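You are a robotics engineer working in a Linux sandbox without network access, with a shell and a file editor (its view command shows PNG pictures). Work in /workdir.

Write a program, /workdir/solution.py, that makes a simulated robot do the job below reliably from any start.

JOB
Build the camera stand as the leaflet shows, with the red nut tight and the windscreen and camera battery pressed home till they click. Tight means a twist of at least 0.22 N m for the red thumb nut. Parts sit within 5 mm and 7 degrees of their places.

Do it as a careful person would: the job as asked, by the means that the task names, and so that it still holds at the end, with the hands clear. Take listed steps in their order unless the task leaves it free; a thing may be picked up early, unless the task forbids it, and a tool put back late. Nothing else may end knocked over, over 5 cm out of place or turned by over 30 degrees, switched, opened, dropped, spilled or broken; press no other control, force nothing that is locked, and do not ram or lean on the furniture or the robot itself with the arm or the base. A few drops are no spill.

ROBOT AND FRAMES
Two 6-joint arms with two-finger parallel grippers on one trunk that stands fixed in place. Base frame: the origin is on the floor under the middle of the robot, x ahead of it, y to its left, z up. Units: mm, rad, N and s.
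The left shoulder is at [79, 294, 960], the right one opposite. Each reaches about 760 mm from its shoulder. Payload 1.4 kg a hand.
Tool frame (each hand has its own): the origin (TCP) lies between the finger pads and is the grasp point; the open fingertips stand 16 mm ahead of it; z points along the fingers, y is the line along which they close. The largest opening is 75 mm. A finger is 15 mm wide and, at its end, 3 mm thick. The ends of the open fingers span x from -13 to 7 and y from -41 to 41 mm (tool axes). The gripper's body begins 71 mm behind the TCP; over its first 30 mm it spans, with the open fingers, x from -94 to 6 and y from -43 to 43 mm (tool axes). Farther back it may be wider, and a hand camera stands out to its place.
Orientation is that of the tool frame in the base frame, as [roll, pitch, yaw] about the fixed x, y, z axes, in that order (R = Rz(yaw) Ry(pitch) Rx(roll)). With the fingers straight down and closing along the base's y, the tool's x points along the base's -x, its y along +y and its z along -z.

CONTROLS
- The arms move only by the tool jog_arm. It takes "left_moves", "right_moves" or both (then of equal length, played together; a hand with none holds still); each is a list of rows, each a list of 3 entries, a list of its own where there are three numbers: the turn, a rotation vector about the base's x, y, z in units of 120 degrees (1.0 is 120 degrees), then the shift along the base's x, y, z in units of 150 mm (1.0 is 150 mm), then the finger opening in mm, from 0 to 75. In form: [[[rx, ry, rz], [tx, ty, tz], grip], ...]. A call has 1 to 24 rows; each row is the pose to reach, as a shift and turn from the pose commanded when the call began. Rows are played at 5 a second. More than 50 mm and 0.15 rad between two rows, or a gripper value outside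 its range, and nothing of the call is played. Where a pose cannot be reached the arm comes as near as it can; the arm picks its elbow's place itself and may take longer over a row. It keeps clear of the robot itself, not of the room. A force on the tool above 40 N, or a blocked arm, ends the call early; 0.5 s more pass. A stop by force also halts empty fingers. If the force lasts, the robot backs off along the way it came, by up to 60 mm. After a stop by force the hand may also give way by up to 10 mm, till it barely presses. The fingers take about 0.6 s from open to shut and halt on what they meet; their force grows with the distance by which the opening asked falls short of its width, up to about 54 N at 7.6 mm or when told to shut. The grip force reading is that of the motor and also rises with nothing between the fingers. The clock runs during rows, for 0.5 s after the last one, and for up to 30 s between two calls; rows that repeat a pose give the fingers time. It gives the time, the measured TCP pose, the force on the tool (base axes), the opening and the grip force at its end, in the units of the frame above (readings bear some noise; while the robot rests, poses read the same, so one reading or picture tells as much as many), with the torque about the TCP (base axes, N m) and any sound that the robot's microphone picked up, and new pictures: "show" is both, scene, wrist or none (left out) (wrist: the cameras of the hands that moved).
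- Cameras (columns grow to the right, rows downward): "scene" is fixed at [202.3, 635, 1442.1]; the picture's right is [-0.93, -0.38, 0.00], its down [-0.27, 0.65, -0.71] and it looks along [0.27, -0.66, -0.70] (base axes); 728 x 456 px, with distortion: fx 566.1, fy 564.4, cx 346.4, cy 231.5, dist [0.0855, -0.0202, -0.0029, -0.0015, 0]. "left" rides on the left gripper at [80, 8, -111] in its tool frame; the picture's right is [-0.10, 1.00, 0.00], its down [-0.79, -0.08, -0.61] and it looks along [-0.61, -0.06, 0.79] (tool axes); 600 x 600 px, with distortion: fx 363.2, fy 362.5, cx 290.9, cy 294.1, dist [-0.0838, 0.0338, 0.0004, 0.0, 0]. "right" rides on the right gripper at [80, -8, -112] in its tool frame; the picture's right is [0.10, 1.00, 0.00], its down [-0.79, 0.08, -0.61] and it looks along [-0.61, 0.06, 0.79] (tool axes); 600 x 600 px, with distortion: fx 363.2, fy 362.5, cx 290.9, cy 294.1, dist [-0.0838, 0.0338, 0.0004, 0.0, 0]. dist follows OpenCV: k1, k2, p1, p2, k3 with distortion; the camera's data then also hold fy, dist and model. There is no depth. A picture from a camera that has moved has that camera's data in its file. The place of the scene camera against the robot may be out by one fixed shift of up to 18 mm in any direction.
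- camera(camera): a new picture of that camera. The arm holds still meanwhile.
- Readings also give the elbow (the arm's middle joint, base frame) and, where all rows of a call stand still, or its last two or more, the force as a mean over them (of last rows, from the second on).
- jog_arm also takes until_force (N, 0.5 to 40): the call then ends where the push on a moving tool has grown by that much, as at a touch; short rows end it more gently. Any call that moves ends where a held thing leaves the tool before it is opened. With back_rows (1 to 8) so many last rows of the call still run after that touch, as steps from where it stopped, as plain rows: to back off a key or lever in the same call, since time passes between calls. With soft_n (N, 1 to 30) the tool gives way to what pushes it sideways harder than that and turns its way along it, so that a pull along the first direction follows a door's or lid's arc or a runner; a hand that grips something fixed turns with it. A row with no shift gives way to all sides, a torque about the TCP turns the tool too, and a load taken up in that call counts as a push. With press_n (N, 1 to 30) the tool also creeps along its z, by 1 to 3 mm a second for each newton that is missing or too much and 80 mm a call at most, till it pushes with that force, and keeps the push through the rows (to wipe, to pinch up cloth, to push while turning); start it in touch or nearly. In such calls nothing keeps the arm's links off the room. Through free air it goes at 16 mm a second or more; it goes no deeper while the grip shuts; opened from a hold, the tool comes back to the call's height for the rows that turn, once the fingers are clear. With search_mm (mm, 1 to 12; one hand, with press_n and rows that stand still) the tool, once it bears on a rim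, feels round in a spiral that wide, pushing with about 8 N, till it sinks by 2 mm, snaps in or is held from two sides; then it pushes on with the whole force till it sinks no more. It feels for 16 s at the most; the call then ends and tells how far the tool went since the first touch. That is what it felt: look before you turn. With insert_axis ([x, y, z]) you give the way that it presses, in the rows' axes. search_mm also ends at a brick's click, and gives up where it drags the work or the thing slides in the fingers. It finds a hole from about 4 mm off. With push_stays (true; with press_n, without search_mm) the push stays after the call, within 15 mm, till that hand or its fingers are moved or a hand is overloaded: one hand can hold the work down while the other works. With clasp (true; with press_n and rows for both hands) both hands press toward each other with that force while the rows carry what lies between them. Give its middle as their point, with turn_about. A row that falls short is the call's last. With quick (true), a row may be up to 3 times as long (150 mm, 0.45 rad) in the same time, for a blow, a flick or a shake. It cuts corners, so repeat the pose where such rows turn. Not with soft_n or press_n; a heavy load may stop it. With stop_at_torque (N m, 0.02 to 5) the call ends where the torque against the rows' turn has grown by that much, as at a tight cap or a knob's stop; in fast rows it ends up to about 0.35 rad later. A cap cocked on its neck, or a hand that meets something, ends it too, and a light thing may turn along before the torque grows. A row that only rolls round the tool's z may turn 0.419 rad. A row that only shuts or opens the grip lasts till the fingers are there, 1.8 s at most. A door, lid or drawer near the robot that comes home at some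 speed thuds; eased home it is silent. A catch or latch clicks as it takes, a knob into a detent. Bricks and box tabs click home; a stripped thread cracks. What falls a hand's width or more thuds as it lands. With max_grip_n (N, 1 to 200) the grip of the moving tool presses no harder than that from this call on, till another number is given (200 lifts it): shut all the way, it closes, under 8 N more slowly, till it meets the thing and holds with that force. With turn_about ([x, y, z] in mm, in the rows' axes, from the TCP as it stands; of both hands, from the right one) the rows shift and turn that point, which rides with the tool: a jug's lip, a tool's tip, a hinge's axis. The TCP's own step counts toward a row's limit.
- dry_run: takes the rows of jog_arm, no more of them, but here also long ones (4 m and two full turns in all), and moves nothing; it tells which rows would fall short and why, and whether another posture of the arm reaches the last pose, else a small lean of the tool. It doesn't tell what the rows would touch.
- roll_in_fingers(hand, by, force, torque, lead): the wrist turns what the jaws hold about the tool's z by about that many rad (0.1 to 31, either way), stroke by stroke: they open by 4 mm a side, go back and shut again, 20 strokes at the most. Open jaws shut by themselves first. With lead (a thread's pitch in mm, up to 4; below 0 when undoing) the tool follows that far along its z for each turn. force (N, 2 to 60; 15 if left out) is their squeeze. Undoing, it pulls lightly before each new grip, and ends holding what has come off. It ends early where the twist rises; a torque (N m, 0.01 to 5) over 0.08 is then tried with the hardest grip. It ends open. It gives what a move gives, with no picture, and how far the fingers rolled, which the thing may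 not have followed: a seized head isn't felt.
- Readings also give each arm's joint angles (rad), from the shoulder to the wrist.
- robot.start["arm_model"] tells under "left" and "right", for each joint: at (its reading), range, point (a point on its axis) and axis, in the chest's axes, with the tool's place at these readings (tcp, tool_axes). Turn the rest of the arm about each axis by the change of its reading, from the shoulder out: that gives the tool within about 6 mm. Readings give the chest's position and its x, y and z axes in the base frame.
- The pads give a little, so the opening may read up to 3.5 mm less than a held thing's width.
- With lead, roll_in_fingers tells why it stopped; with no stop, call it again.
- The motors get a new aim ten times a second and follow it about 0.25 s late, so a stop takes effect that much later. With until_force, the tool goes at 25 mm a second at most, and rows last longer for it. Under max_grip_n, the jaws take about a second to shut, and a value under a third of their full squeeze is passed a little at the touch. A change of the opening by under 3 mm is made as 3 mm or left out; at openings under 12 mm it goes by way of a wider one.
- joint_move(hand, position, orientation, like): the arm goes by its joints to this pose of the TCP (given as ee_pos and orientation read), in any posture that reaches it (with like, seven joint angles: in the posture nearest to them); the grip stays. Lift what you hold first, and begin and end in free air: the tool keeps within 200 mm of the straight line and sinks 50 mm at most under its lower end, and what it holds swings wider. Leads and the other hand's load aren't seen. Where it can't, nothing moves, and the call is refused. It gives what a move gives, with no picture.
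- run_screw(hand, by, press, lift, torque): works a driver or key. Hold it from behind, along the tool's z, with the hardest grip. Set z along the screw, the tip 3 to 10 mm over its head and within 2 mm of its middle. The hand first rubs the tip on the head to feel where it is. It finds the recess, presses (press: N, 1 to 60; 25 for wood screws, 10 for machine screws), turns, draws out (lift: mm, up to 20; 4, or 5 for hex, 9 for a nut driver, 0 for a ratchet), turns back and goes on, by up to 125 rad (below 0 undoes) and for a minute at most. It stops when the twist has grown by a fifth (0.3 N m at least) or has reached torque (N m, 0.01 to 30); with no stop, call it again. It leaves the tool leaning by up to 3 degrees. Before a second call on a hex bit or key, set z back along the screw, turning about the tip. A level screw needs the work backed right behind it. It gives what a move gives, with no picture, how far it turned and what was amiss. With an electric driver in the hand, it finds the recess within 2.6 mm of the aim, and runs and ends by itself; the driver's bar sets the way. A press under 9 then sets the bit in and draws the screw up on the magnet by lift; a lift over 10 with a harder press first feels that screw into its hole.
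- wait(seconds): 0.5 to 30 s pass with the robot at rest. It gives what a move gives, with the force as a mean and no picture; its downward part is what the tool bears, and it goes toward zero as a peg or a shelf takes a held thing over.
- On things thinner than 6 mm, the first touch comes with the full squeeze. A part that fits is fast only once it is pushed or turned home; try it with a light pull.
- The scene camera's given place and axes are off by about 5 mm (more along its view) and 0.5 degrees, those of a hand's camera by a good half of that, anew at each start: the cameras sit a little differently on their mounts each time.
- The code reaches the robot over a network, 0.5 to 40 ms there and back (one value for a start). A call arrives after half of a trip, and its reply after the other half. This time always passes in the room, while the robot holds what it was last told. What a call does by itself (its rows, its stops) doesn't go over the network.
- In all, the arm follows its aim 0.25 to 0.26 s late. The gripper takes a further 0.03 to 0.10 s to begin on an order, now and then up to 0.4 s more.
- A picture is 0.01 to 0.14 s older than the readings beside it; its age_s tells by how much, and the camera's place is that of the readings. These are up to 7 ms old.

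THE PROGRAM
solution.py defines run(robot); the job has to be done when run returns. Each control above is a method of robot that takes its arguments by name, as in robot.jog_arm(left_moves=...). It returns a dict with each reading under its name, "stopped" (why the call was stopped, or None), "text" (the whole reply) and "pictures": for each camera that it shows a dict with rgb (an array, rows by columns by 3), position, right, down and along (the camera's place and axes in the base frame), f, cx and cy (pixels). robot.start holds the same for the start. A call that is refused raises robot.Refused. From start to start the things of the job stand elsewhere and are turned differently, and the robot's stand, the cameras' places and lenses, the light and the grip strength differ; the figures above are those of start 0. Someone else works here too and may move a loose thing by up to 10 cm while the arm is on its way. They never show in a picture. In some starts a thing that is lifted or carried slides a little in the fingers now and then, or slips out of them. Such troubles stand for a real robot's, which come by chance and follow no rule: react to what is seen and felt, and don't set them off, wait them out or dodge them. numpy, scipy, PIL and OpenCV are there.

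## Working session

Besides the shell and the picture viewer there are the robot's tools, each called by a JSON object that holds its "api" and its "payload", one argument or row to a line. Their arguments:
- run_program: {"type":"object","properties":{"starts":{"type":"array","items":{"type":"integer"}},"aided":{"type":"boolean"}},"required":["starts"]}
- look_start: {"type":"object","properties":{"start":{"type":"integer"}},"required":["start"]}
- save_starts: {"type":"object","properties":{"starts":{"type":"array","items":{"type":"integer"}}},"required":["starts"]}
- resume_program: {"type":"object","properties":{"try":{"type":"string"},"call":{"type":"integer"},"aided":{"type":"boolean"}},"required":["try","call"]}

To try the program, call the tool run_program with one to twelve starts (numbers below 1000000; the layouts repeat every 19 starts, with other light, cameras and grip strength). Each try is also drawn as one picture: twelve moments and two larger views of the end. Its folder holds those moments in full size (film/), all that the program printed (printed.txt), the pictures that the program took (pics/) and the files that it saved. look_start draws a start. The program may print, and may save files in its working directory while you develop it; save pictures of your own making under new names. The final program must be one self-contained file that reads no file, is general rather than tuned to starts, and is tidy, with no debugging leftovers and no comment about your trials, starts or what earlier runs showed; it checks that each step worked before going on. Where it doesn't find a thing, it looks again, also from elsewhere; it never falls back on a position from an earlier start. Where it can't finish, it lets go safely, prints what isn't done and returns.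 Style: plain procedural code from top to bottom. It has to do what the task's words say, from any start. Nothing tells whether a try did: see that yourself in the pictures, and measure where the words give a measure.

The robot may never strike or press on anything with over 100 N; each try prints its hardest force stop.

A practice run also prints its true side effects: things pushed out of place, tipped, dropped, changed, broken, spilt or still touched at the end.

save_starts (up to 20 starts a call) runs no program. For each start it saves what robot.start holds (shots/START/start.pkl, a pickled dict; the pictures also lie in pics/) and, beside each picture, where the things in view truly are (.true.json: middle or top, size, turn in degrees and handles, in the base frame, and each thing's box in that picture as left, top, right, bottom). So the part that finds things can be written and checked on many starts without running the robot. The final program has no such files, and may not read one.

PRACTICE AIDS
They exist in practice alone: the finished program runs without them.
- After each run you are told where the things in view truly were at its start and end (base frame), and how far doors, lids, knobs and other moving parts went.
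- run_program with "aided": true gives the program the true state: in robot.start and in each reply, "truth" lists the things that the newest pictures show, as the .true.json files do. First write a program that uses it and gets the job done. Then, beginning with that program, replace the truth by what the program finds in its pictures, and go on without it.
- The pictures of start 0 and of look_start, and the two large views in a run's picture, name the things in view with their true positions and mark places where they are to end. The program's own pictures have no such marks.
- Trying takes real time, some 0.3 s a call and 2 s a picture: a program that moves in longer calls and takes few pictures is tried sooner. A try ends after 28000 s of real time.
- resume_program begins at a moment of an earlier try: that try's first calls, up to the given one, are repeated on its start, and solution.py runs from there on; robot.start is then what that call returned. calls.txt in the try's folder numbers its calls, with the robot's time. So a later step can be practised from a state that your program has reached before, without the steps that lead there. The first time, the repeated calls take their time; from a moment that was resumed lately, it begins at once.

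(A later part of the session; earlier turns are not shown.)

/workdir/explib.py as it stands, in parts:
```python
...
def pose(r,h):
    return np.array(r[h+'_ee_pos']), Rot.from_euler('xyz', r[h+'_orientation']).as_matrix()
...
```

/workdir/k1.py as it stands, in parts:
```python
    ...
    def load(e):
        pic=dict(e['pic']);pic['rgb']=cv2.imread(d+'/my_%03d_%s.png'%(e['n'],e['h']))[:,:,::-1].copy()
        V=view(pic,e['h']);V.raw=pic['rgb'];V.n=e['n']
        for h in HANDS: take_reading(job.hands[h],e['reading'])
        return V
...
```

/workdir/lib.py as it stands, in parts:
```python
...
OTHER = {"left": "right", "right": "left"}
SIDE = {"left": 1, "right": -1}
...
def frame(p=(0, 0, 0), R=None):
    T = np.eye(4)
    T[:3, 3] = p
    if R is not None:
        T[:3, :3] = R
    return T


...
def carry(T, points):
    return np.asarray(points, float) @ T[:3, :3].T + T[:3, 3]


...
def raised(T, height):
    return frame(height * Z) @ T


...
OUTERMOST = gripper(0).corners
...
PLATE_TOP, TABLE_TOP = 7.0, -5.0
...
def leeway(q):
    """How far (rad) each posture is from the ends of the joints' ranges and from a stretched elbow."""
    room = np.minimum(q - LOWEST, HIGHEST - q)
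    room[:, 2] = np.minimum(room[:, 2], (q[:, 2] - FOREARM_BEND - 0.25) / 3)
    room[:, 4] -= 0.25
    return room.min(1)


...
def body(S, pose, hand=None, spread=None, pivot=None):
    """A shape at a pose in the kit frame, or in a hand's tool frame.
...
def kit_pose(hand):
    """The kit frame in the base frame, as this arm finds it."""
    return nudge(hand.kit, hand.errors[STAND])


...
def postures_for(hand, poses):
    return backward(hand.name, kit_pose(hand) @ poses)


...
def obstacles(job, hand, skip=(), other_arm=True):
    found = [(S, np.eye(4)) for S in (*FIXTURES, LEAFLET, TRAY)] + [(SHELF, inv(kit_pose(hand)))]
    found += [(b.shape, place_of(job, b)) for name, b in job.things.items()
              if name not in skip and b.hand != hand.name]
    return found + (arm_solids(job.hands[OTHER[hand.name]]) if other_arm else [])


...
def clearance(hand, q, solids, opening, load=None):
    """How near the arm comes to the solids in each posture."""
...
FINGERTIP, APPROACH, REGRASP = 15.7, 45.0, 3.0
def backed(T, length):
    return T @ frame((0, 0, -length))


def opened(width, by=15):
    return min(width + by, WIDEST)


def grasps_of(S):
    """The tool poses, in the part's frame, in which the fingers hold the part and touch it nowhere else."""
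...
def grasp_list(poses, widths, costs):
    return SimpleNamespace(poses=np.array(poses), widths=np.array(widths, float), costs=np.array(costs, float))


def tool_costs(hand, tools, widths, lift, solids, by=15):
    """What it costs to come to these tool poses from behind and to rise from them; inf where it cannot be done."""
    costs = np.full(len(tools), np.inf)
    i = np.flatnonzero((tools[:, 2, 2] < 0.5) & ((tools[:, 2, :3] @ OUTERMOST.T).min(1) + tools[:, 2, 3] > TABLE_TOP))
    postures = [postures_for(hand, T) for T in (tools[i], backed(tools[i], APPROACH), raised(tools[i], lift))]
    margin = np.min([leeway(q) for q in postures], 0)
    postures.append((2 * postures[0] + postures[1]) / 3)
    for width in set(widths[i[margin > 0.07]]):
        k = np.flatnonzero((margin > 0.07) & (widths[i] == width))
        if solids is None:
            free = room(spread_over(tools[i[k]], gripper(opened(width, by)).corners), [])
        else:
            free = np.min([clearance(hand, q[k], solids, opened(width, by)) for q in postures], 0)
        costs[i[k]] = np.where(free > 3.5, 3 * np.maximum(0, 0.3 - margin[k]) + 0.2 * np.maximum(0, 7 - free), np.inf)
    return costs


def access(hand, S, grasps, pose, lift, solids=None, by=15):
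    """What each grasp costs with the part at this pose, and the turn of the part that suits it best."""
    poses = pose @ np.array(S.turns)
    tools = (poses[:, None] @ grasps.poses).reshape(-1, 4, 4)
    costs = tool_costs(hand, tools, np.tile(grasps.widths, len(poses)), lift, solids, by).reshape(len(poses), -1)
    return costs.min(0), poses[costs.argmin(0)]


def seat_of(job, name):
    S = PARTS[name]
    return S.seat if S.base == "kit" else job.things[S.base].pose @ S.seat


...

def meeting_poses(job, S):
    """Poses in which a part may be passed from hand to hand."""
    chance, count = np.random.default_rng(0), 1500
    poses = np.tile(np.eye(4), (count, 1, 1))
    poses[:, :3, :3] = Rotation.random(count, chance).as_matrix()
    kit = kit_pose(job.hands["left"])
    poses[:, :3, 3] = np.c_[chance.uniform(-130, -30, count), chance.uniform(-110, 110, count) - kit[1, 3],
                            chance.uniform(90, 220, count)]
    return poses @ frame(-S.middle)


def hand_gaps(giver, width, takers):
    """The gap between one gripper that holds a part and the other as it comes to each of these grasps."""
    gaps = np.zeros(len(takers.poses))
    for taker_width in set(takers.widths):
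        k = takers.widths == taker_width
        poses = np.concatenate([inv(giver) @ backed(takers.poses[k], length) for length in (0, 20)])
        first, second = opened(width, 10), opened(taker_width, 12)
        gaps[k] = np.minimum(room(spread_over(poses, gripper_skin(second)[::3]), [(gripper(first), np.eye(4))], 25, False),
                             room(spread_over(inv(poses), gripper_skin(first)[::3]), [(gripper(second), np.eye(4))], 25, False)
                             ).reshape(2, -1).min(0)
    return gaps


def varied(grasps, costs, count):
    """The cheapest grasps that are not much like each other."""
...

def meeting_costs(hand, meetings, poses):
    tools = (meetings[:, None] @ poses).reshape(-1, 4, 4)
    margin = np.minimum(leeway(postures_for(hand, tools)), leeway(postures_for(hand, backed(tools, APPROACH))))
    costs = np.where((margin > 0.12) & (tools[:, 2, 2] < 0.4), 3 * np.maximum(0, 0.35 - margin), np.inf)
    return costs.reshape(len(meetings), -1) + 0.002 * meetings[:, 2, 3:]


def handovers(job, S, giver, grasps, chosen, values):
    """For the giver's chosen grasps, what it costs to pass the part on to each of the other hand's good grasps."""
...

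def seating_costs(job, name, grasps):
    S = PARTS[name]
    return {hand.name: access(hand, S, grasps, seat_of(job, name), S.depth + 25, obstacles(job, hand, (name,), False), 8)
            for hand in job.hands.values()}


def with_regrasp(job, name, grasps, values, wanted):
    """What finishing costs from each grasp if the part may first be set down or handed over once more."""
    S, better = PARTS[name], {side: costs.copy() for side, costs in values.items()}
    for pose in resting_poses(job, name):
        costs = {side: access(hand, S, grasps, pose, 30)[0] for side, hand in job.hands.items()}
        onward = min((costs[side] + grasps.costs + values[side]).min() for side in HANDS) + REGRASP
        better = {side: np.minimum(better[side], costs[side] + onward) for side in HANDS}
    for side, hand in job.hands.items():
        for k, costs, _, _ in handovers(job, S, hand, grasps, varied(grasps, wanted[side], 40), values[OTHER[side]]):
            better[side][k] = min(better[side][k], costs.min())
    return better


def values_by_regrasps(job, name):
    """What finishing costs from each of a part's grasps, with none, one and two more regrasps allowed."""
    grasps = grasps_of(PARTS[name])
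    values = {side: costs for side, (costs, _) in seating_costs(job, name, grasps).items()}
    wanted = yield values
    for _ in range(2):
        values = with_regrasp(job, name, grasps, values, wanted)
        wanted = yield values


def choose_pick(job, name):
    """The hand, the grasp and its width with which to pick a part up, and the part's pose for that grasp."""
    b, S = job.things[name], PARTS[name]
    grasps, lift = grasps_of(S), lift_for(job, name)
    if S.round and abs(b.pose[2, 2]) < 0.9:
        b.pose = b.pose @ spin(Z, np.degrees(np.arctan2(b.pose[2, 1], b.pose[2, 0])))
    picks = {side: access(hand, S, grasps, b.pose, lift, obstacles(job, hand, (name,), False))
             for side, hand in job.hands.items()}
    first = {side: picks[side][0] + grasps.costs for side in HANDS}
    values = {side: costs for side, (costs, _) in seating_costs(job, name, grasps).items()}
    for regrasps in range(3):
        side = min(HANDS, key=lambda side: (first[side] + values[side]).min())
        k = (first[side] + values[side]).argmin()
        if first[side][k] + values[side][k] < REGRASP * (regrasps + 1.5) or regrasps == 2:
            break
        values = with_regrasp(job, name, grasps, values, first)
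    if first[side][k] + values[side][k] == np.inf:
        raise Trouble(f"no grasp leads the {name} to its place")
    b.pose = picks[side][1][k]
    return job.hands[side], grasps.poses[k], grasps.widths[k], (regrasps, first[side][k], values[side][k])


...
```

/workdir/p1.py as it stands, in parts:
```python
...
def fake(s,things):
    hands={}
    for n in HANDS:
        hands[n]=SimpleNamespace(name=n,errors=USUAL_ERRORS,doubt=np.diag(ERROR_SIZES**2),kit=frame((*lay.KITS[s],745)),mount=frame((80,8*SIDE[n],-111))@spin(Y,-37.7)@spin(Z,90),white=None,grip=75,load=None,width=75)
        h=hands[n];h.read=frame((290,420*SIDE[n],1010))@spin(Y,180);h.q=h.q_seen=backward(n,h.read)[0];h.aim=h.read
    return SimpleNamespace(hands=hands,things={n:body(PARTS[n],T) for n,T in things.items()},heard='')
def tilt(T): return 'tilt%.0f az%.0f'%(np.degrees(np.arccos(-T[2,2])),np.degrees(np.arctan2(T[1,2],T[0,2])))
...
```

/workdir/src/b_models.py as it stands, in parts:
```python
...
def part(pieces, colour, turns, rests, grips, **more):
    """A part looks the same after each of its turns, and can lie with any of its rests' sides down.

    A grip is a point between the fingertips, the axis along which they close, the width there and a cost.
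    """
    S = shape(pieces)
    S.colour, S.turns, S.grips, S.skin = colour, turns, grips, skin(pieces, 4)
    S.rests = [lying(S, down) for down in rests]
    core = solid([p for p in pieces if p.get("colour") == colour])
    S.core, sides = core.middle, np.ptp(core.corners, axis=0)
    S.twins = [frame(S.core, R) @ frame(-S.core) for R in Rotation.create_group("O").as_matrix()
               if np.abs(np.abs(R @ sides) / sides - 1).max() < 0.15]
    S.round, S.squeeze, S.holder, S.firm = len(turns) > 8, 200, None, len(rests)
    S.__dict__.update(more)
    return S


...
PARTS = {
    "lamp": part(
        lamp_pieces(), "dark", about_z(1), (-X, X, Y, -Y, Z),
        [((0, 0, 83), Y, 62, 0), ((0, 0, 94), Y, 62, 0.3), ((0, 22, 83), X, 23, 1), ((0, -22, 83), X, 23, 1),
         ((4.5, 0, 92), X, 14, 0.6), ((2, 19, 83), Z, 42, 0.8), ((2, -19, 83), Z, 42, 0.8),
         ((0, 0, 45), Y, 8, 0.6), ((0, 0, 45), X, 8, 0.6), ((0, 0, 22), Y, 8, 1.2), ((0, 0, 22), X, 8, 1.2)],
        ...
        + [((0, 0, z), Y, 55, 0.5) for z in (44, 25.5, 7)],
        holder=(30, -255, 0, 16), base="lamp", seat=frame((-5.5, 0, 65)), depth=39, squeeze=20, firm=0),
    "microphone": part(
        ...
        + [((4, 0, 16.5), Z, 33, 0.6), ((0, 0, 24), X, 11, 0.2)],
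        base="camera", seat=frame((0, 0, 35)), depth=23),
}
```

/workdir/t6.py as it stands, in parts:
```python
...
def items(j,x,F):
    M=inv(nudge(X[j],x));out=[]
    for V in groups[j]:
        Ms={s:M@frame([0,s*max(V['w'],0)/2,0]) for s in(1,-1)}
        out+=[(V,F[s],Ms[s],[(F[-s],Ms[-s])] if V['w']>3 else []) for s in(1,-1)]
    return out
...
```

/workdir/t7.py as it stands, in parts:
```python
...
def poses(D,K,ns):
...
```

```bash
cd /workdir; python - <<'EOF'
p='/workdir/src/b_models.py';s=open(p).read()
s=s.replace('S.round, S.squeeze, S.holder, S.firm = len(turns) > 8, 200, None, len(rests)','S.round, S.squeeze, S.holder, S.firm, S.slack = len(turns) > 8, 200, None, len(rests), 0')
s=s.replace('depth=39, squeeze=20, firm=0)','depth=39, slack=14, squeeze=20, firm=0)').replace('seat=frame((0, 0, 35)), depth=23)','seat=frame((0, 0, 35)), depth=23, slack=9)')
open(p,'w').write(s)
p='/workdir/src/i_grasps.py';s=open(p).read()
s=s.replace('''access(hand, S, grasps, seat_of(job, name), S.depth + 25, obstacles(job, hand, (name,), False), 8)
            for hand''','''access(hand, S, grasps, raised(seat_of(job, name), S.slack), S.depth + 20 - S.slack,
                              obstacles(job, hand, (name,), False), 8) for hand''')
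open(p,'w').write(s)
EOF
cat src/*.py > lib.py
cat > p2.py <<'EOF'
from p1 import *
found=pickle.load(open('tmp/found.pkl','rb'))
def why(s,n):
    job=fake(s,found[s])
    for m in PARTS:
        if m==n: break
        job.things[m]=body(PARTS[m],seat_of(job,m))
    b=job.things[n];S=b.shape;g=grasps_of(S)
    print(s,n,carry(b.pose,S.middle),'z axis',b.pose[:3,2])
    for side,h in job.hands.items():
        a=access(h,S,g,b.pose,30)[0];c=access(h,S,g,b.pose,30,obstacles(job,h,(n,),False))[0];e=seating_costs(job,n,g)[side][0]
        print(side,'free',np.isfinite(a).sum(),'exact',np.isfinite(c).sum(),'seat',np.isfinite(e).sum())
        for k in np.argsort(a)[:6]:
            if np.isfinite(a[k]):
                T=b.pose@g.poses[k];q=postures_for(h,T)
                print('   ',g.widths[k],tilt(T),T[:3,3],'%.1f %.1f'%(a[k],c[k]),[round(clearance(h,q,[o],opened(g.widths[k]))[0]) for o in obstacles(job,h,(n,),False)])
why(0,'lamp');why(2,'arm');why(2,'lamp')
EOF
python p2.py
```

```text
0 lamp [140.84 -52.58  10.93] z axis [ 0.05 -1.   -0.02]
left free 0 exact 0 seat 19
right free 6 exact 6 seat 9
    42.0 tilt46 az4 [114.18 -85.08  20.8 ] 0.0 0.0 [8, 8, 8, 8, 8, 8, 8, 8, 8, 8, 8, 8, 8, 8, 8, 8, 8, 8, 8, 8]
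    42.0 tilt46 az4 [152.13 -83.3   21.45] 0.3 0.3 [8, 8, 8, 8, 8, 8, 8, 8, 8, 8, 8, 8, 8, 8, 8, 8, 8, 8, 8, 8]
    42.0 tilt31 az5 [116.78 -85.    22.86] 0.6 0.6 [8, 8, 8, 8, 8, 8, 8, 8, 8, 8, 8, 8, 8, 8, 8, 8, 8, 8, 8, 8]
    42.0 tilt46 az4 [117.77 -84.84  17.32] 0.6 0.6 [4, 4, 4, 4, 4, 4, 4, 4, 4, 4, 4, 4, 4, 4, 4, 4, 4, 4, 4, 4]
    42.0 tilt46 az4 [155.72 -83.06  17.97] 0.8 0.8 [5, 5, 5, 5, 5, 5, 5, 5, 5, 5, 5, 5, 5, 5, 5, 5, 5, 5, 5, 5]
    42.0 tilt31 az5 [119.34 -84.79  18.57] 1.2 1.2 [4, 4, 4, 4, 4, 4, 4, 4, 4, 4, 4, 4, 4, 4, 4, 4, 4, 4, 4, 4]
2 arm [ 79.99 276.58   9.95] z axis [-0.01 -0.    1.  ]
left free 0 exact 0 seat 34
right free 0 exact 0 seat 14
2 lamp [ 137.15 -112.93   10.63] z axis [-0.44 -0.9   0.01]
left free 2 exact 1 seat 27
    42.0 tilt46 az-26 [  98.27 -128.32   21.39] 0.3 0.9 [9, 9, 9, 9, 4, 9, 9, 9, 9, 9, 9, 9, 9, 9, 9, 9, 9, 9, 9, 9]
    42.0 tilt46 az-26 [ 101.48 -129.91   17.91] 0.7 inf [5, 5, 5, 5, 2, 5, 5, 5, 5, 5, 5, 5, 5, 5, 5, 5, 5, 5, 5, 5]
right free 3 exact 1 seat 11
    62.0 tilt45 az63 [ 114.61 -158.6    19.89] 0.4 inf [7, 7, 7, 7, 7, 7, 5, 7, 7, 7, 7, 7, 7, 7, -4, 7, 7, 7, 7, 7]
    62.0 tilt45 az63 [ 119.45 -148.72   19.83] 0.5 inf [7, 7, 7, 7, 7, 7, 5, 7, 7, 7, 7, 7, 7, 7, -3, 7, 7, 7, 7, 7]
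    42.0 tilt46 az-26 [  98.27 -128.32   21.39] 0.7 1.3 [9, 9, 9, 9, 4, 9, 9, 9, 9, 9, 9, 9, 9, 9, 9, 9, 9, 9, 9, 9]
```

```bash
cd /workdir; cat > p3.py <<'EOF'
from p1 import *
found=pickle.load(open('tmp/found.pkl','rb'))
s,n=0,'lamp'
job=fake(s,found[s]);b=job.things[n];S=b.shape;g=grasps_of(S)
h=job.hands['right'];c=access(h,S,g,b.pose,30,obstacles(job,h,(n,),False))[0]
e=seating_costs(job,n,g)['left'][0]
for k in np.flatnonzero(np.isfinite(e)): print('seat',g.widths[k],g.poses[k][:3,3],g.poses[k][:3,2],'%.1f'%e[k])
for k,costs,meetings,takers in handovers(job,S,h,g,varied(g,c,40),e):
    A=np.isfinite(meeting_costs(h,meetings,g.poses[k]));B=np.isfinite(meeting_costs(job.hands['left'],meetings,takers.poses))
    print(k,g.poses[k][:3,3],g.poses[k][:3,2],A.sum(),B.sum(0),(A&B).sum(0),hand_gaps(g.poses[k],g.widths[k],takers))
EOF
python p3.py
```

```text
seat 62.0 [-2.34  0.   84.35] [ 0.87  0.   -0.5 ] 0.6
seat 62.0 [-6.67  0.   86.85] [ 0.87  0.   -0.5 ] 0.1
seat 62.0 [-11.     0.    89.35] [ 0.87  0.   -0.5 ] 0.0
seat 62.0 [-1.91  0.   84.91] [ 0.71  0.   -0.71] 0.0
seat 62.0 [-5.44  0.   88.44] [ 0.71  0.   -0.71] 0.0
seat 62.0 [-8.98  0.   91.98] [ 0.71  0.   -0.71] 0.0
seat 62.0 [-1.35  0.   85.34] [ 0.5   0.   -0.87] 0.4
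seat 62.0 [-3.85  0.   89.67] [ 0.5   0.   -0.87] 0.4
seat 62.0 [-6.35  0.   94.  ] [ 0.5   0.   -0.87] 0.4
seat 62.0 [-2.34  0.   95.35] [ 0.87  0.   -0.5 ] 0.0
seat 62.0 [-6.67  0.   97.85] [ 0.87  0.   -0.5 ] 0.0
seat 62.0 [-11.     0.   100.35] [ 0.87  0.   -0.5 ] 0.0
seat 62.0 [-1.91  0.   95.91] [ 0.71  0.   -0.71] 0.0
seat 62.0 [-5.44  0.   99.44] [ 0.71  0.   -0.71] 0.0
seat 62.0 [ -8.98   0.   102.98] [ 0.71  0.   -0.71] 0.0
seat 62.0 [-1.35  0.   96.34] [ 0.5   0.   -0.87] 0.4
seat 62.0 [ -3.85   0.   100.67] [ 0.5   0.   -0.87] 0.4
seat 62.0 [ -6.35   0.   105.  ] [ 0.5   0.   -0.87] 0.4
seat 42.0 [-4.35 30.   83.  ] [ 0.5  -0.87  0.  ] 1.1
541 [10.98 27.98 83.  ] [-0.71 -0.71  0.  ] 135 [148 154 156 139 151 136 140] [ 0  0  0  0  0  0 21] [  3.   2.   8.  -2.   5.   1. -10.]
639 [ 10.98 -10.02  83.  ] [-0.71 -0.71  0.  ] 151 [148 154 156 139 151 136 140] [ 0  0  0  0  0  0 21] [ 11.  10.  11.  11.  11.  11. -11.]
```

```bash
cd /workdir; cat >> p3.py <<'EOF'
chance,count=np.random.default_rng(0),200000
P=np.tile(np.eye(4),(count,1,1));P[:,:3,:3]=Rotation.random(count,chance).as_matrix()
B=np.c_[chance.uniform(200,560,count),chance.uniform(-200,200,count),chance.uniform(800,1150,count)]
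P[:,:3,3]=B-[498,0,745];M=P@frame(-S.middle)
for k in (541,639):
  for j in np.flatnonzero(np.isfinite(e))[[1,4,7]]:
    def mg(hand,G):
        T=M@G;return np.minimum(leeway(postures_for(hand,T)),leeway(postures_for(hand,backed(T,45))))
    m=np.minimum(mg(h,g.poses[k]),mg(job.hands['left'],g.poses[j]));i=np.argsort(-m)[:3]
    print(k,j,(m>0.12).sum(),(m>0.03).sum(),m[i],B[i[0]],(M[i[0]]@g.poses[k])[:3,2],(M[i[0]]@g.poses[j])[:3,2],postures_for(h,M[i[0]]@g.poses[k]),postures_for(job.hands['left'],M[i[0]]@g.poses[j]))
EOF
python p3.py | tail -6
```

```text
541 37 84 219 [0.38 0.37 0.36] [ 223.22 -188.23  805.61] [-0.06  0.93 -0.37] [-0.03 -0.86 -0.5 ] [[-0.5   0.64  2.62  0.81  0.67  1.33]] [[ 1.26  0.55  2.25 -0.68  1.27 -1.16]]
541 43 87 207 [0.41 0.38 0.37] [ 269.6  -178.09  813.87] [-0.15  0.78 -0.61] [ 0.55 -0.77 -0.31] [[-0.23  0.37  2.5   0.76  0.76  1.42]] [[ 1.43  0.78  2.21 -1.07  2.03 -1.19]]
541 49 92 217 [0.46 0.38 0.37] [ 269.6  -178.09  813.87] [-0.15  0.78 -0.61] [ 0.73 -0.59 -0.35] [[-0.23  0.37  2.5   0.76  0.76  1.42]] [[ 1.5   0.81  2.02 -0.75  2.33 -1.07]]
639 37 128 293 [0.45 0.4  0.39] [ 250.98 -198.17  805.59] [-0.19  0.86 -0.47] [-0.03 -0.92 -0.38] [[-0.36  0.61  2.57  0.76  0.74  1.61]] [[ 1.17  0.64  2.23 -0.88  1.17 -1.01]]
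639 43 125 280 [0.45 0.41 0.38] [ 250.98 -198.17  805.59] [-0.19  0.86 -0.47] [ 0.16 -0.83 -0.53] [[-0.36  0.61  2.57  0.76  0.74  1.61]] [[ 1.28  0.58  2.14 -0.6   1.49 -0.99]]
639 49 125 295 [0.46 0.45 0.4 ] [ 269.6  -178.09  813.87] [-0.15  0.78 -0.61] [ 0.73 -0.59 -0.35] [[-0.22  0.5   2.57  0.55  0.76  1.43]] [[ 1.5   0.81  2.02 -0.75  2.33 -1.07]]
```

```bash
cd /workdir; python - <<'EOF'
p='/workdir/src/i_grasps.py';s=open(p).read()
a=s.index('def meeting_poses');b=s.index('def hand_gaps')
s=s[:a]+'''def meeting_poses(job, S):
    """Poses over the table in which a part might be passed from hand to hand."""
    chance, count = np.random.default_rng(0), 40000
    poses = np.tile(np.eye(4), (count, 1, 1))
    poses[:, :3, :3] = Rotation.random(count, chance).as_matrix()
    poses[:, :3, 3] = chance.uniform((-155, -240, 60), (-70, 240, 220), (count, 3)) - kit_pose(job.hands["left"])[1, 3] * Y
    return poses @ frame(-S.middle)


'''+s[b:]
a=s.index('def meeting_costs');b=s.index('def seating_costs')
s=s[:a]+'''def meeting_costs(hand, meetings, grasp):
    costs, way = np.full(len(meetings), np.inf), meetings[:, :3, :3] @ grasp[:3, 2]
    i = np.flatnonzero((way[:, 0] > -0.6) & (way[:, 1] * SIDE[hand.name] < 0.3) & (way[:, 2] < 0.5))
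    tools = meetings[i] @ grasp
    margin = leeway(postures_for(hand, tools))
    i, tools, margin = i[margin > 0.08], tools[margin > 0.08], margin[margin > 0.08]
    margin = np.minimum(margin, leeway(postures_for(hand, backed(tools, APPROACH))))
    costs[i] = np.where((margin > 0.08) & (lowest(tools) > 20), 3 * np.maximum(0, 0.3 - margin), np.inf)
    return costs


def handovers(job, S, giver, grasps, chosen, values):
    """Ways to pass a part on from the chosen grasps, each a cost, both grasps and the meeting pose."""
    taker = job.hands[OTHER[giver.name]]
    turns = S.turns[::max(1, len(S.turns) // 4)]
    good = varied(grasps, values + grasps.costs, 100 // len(turns))
    if not good or not chosen:
        return []
    takers = grasp_list([T @ grasps.poses[k] for k in good for T in turns], np.repeat(grasps.widths[good], len(turns)),
                        np.repeat((values + grasps.costs)[good], len(turns)))
    meetings, ways = meeting_poses(job, S), []
    taking = np.array([meeting_costs(taker, meetings, T) for T in takers.poses])
    for k in chosen:
        giving = meeting_costs(giver, meetings, grasps.poses[k]) + 0.002 * meetings[:, 2, 3]
        i = np.flatnonzero(giving < np.inf)
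        gaps = hand_gaps(grasps.poses[k], grasps.widths[k], takers)
        costs = taking[:, i] + giving[i] + np.where(gaps > 5, takers.costs + 0.1 * np.maximum(0, 20 - gaps), np.inf)[:, None]
        ways += [(costs[j, m] + REGRASP, k, takers.poses[j], takers.widths[j], meetings[i[m]])
                 for j, m in np.argwhere(costs < min(costs.min(initial=99) + 1.5, 99))]
    return sorted(ways, key=lambda way: way[0])


'''+s[b:]
s=s.replace('''        for k, costs, _, _ in handovers(job, S, hand, grasps, varied(grasps, wanted[side], 40), values[OTHER[side]]):
            better[side][k] = min(better[side][k], costs.min())''','''        for cost, k, *_ in handovers(job, S, hand, grasps, varied(grasps, wanted[side], 60), values[OTHER[side]]):
            better[side][k] = min(better[side][k], cost)''')
s=s.replace('((tools[:, 2, :3] @ OUTERMOST.T).min(1) + tools[:, 2, 3] > TABLE_TOP)','(lowest(tools) > TABLE_TOP)')
s=s.replace('def tool_costs','''def lowest(tools):
    return (tools[:, 2, :3] @ OUTERMOST.T).min(1) + tools[:, 2, 3]


def tool_costs''')
a=s.index('def values_by_regrasps');b=s.index('def choose_pick');s=s[:a]+s[b:]
open(p,'w').write(s)
EOF
cat src/*.py > lib.py; (timeout 560 python p1.py 0 1 2 3 4 5 6 > tmp/a.txt & timeout 560 python p1.py 7 8 9 11 12 13 15 > tmp/b.txt; wait); cat tmp/a.txt tmp/b.txt | sed 's/tilt/t/g; s/ az[-0-9]*//g' | grep -v '^lamp'
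```

```text
 0 lam r r1 1.8+4.3 w42 t46 0s| dif r r0 1.1+0.3 w55 t59 2s| mic r r0 0.0+0.0 w16 t60 1s| win r r0 1.0+0.8 w30 t48 4s| pos l r0 0.0+0.0 w20 t60 0s| arm l r0 0.5+0.4 w32 t45 0s| nut l r0 0.7+0.4 w32 t41 0s| cam l r0 0.2+0.1 w40 t45 0s| bat r r0 1.5+0.1 w25 t3 2s| 
 1 lam r r1 1.9+4.2 w42 t32 1s| dif r r0 0.7+0.5 w55 t45 2s| mic r r0 0.0+0.0 w16 t61 2s| win r r0 0.4+0.0 w30 t15 4s| pos l r0 0.0+0.0 w20 t75 0s| arm l r0 1.0+0.1 w32 t47 0s| nut l r0 0.2+0.4 w32 t43 0s| cam r r0 0.2+0.0 w40 t47 0s| bat r r0 2.1+0.1 w25 t7 1s| 
 2 lam l r1 2.4+4.2 w42 t46 1s| dif l r0 1.8+0.0 w55 t60 1s| mic r r0 0.0+0.0 w16 t61 1s| win l r0 0.7+0.0 w30 t17 3s| pos l r0 0.0+0.0 w20 t75 0s| arm FAIL 0s| nut l r0 0.2+0.3 w32 t48 0s| cam l r0 0.2+0.0 w40 t47 0s| bat r r0 1.5+0.4 w25 t1 1s| 
 3 dif l r0 1.1+0.2 w3 t45 2s| mic r r0 0.0+0.0 w16 t60 2s| win r r0 0.6+0.0 w30 t21 3s| pos l r0 0.0+0.0 w20 t75 0s| arm l r1 0.7+4.0 w32 t0 1s| cam r r1 0.0+3.2 w40 t25 4s| bat r r1 1.1+4.2 w25 t16 6s| 
 4 lam r r1 0.8+4.2 w62 t44 1s| dif r r0 0.6+0.6 w3 t59 2s| mic r r0 0.0+0.0 w16 t61 2s| win r r0 1.3+0.0 w30 t15 4s| pos l r0 0.0+0.0 w20 t75 1s| arm l r0 1.1+0.4 w32 t30 0s| nut l r0 0.7+0.0 w32 t43 1s| cam l r0 0.4+0.4 w40 t31 0s| bat r r0 1.4+0.1 w25 t31 2s| 
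 5 lam r r0 0.0+0.4 w62 t46 0s| dif r r0 0.7+0.4 w55 t45 2s| mic r r0 0.0+0.0 w16 t60 2s| win r r0 0.5+0.2 w30 t31 5s| pos l r0 0.0+0.0 w20 t75 0s| arm l r1 1.0+4.2 w32 t15 1s| nut r r0 0.4+0.5 w32 t40 0s| cam r r0 0.2+0.0 w40 t58 0s| bat r r0 1.2+0.0 w25 t1 1s| 
 6 lam l r1 1.5+4.8 w42 t31 1s| dif l r0 1.1+0.2 w3 t45 2s| mic r r0 0.0+0.0 w16 t60 2s| win l r0 0.9+0.0 w30 t16 5s| pos l r0 0.0+0.0 w20 t76 0s| arm l r1 1.3+4.4 w32 t4 1s| nut l r0 0.2+0.3 w32 t40 0s| cam l r0 0.2+0.0 w40 t46 0s| bat r r0 1.8+0.3 w25 t29 2s| 
 7 lam l r1 1.9+4.5 w8 t44 1s| dif l r0 1.1+0.2 w3 t46 2s| mic r r0 0.0+0.0 w16 t60 2s| win l r0 0.4+0.0 w30 t16 4s| pos l r0 0.0+0.0 w20 t60 0s| arm l r0 1.3+0.0 w32 t45 0s| nut l r0 0.7+0.0 w32 t44 0s| bat r r0 1.2+0.4 w25 t15 2s| 
 8 dif l r0 1.2+0.0 w55 t46 1s| mic r r0 0.0+0.2 w16 t61 1s| win l r0 0.6+0.6 w30 t45 3s| pos l r0 0.0+0.0 w20 t75 0s| arm l r1 1.1+4.5 w32 t30 0s| nut l r0 0.7+0.0 w32 t45 1s| cam l r0 0.2+0.0 w40 t59 0s| bat r r0 1.2+0.6 w25 t1 2s| 
 9 dif l r0 1.0+0.0 w55 t46 2s| mic r r0 0.0+0.0 w16 t61 2s| win l r1 0.2+3.2 w30 t15 14s| pos l r0 0.0+0.0 w20 t75 0s| arm l r0 0.9+0.0 w32 t31 0s| nut l r0 0.7+0.0 w32 t41 0s| bat r r1 1.7+4.0 w25 t44 5s| 
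11 lam r r1 1.6+4.3 w42 t46 1s| dif r r0 0.7+0.6 w3 t60 2s| mic r r0 0.0+0.0 w16 t61 2s| win l r1 0.7+3.2 w30 t17 25s| pos l r0 0.0+0.0 w20 t75 0s| arm l r1 1.4+4.0 w32 t1 1s| nut l r0 0.7+0.0 w32 t46 0s| cam l r0 0.2+0.0 w40 t45 0s| bat r r0 1.3+0.3 w25 t15 2s| 
12 lam r r1 1.2+3.1 w8 t30 2s| dif r r0 0.5+0.5 w3 t45 3s| mic r r0 0.0+0.0 w16 t61 3s| win r r1 0.7+3.2 w30 t23 9s| pos l r0 0.0+0.0 w20 t60 0s| arm l r0 0.7+0.2 w32 t31 0s| nut r r0 0.3+0.3 w32 t49 0s| cam l r1 0.0+3.2 w40 t0 2s| bat r r1 1.1+4.4 w25 t1 4s| 
13 lam r r1 2.5+3.7 w8 t15 0s| dif r r0 0.7+0.4 w55 t45 1s| mic r r0 0.0+0.0 w16 t61 1s| win r r0 0.4+0.2 w30 t30 2s| pos l r0 0.0+0.1 w20 t61 0s| arm l r1 1.0+4.2 w32 t15 0s| nut r r0 0.8+0.2 w32 t45 0s| cam r r0 0.2+0.0 w40 t45 0s| bat r r0 1.3+0.0 w25 t10 1s| 
15 lam r r1 1.9+4.5 w42 t31 1s| dif r r0 0.7+0.6 w3 t60 1s| mic r r0 0.0+0.0 w16 t61 1s| win l r0 0.5+0.0 w30 t16 2s| pos l r0 0.0+0.0 w20 t75 0s| arm l r0 1.1+0.0 w32 t46 0s| nut l r0 0.7+0.0 w32 t43 0s| cam l r0 0.2+0.0 w40 t46 0s| bat r r0 1.3+0.1 w25 t29 1s| 
```

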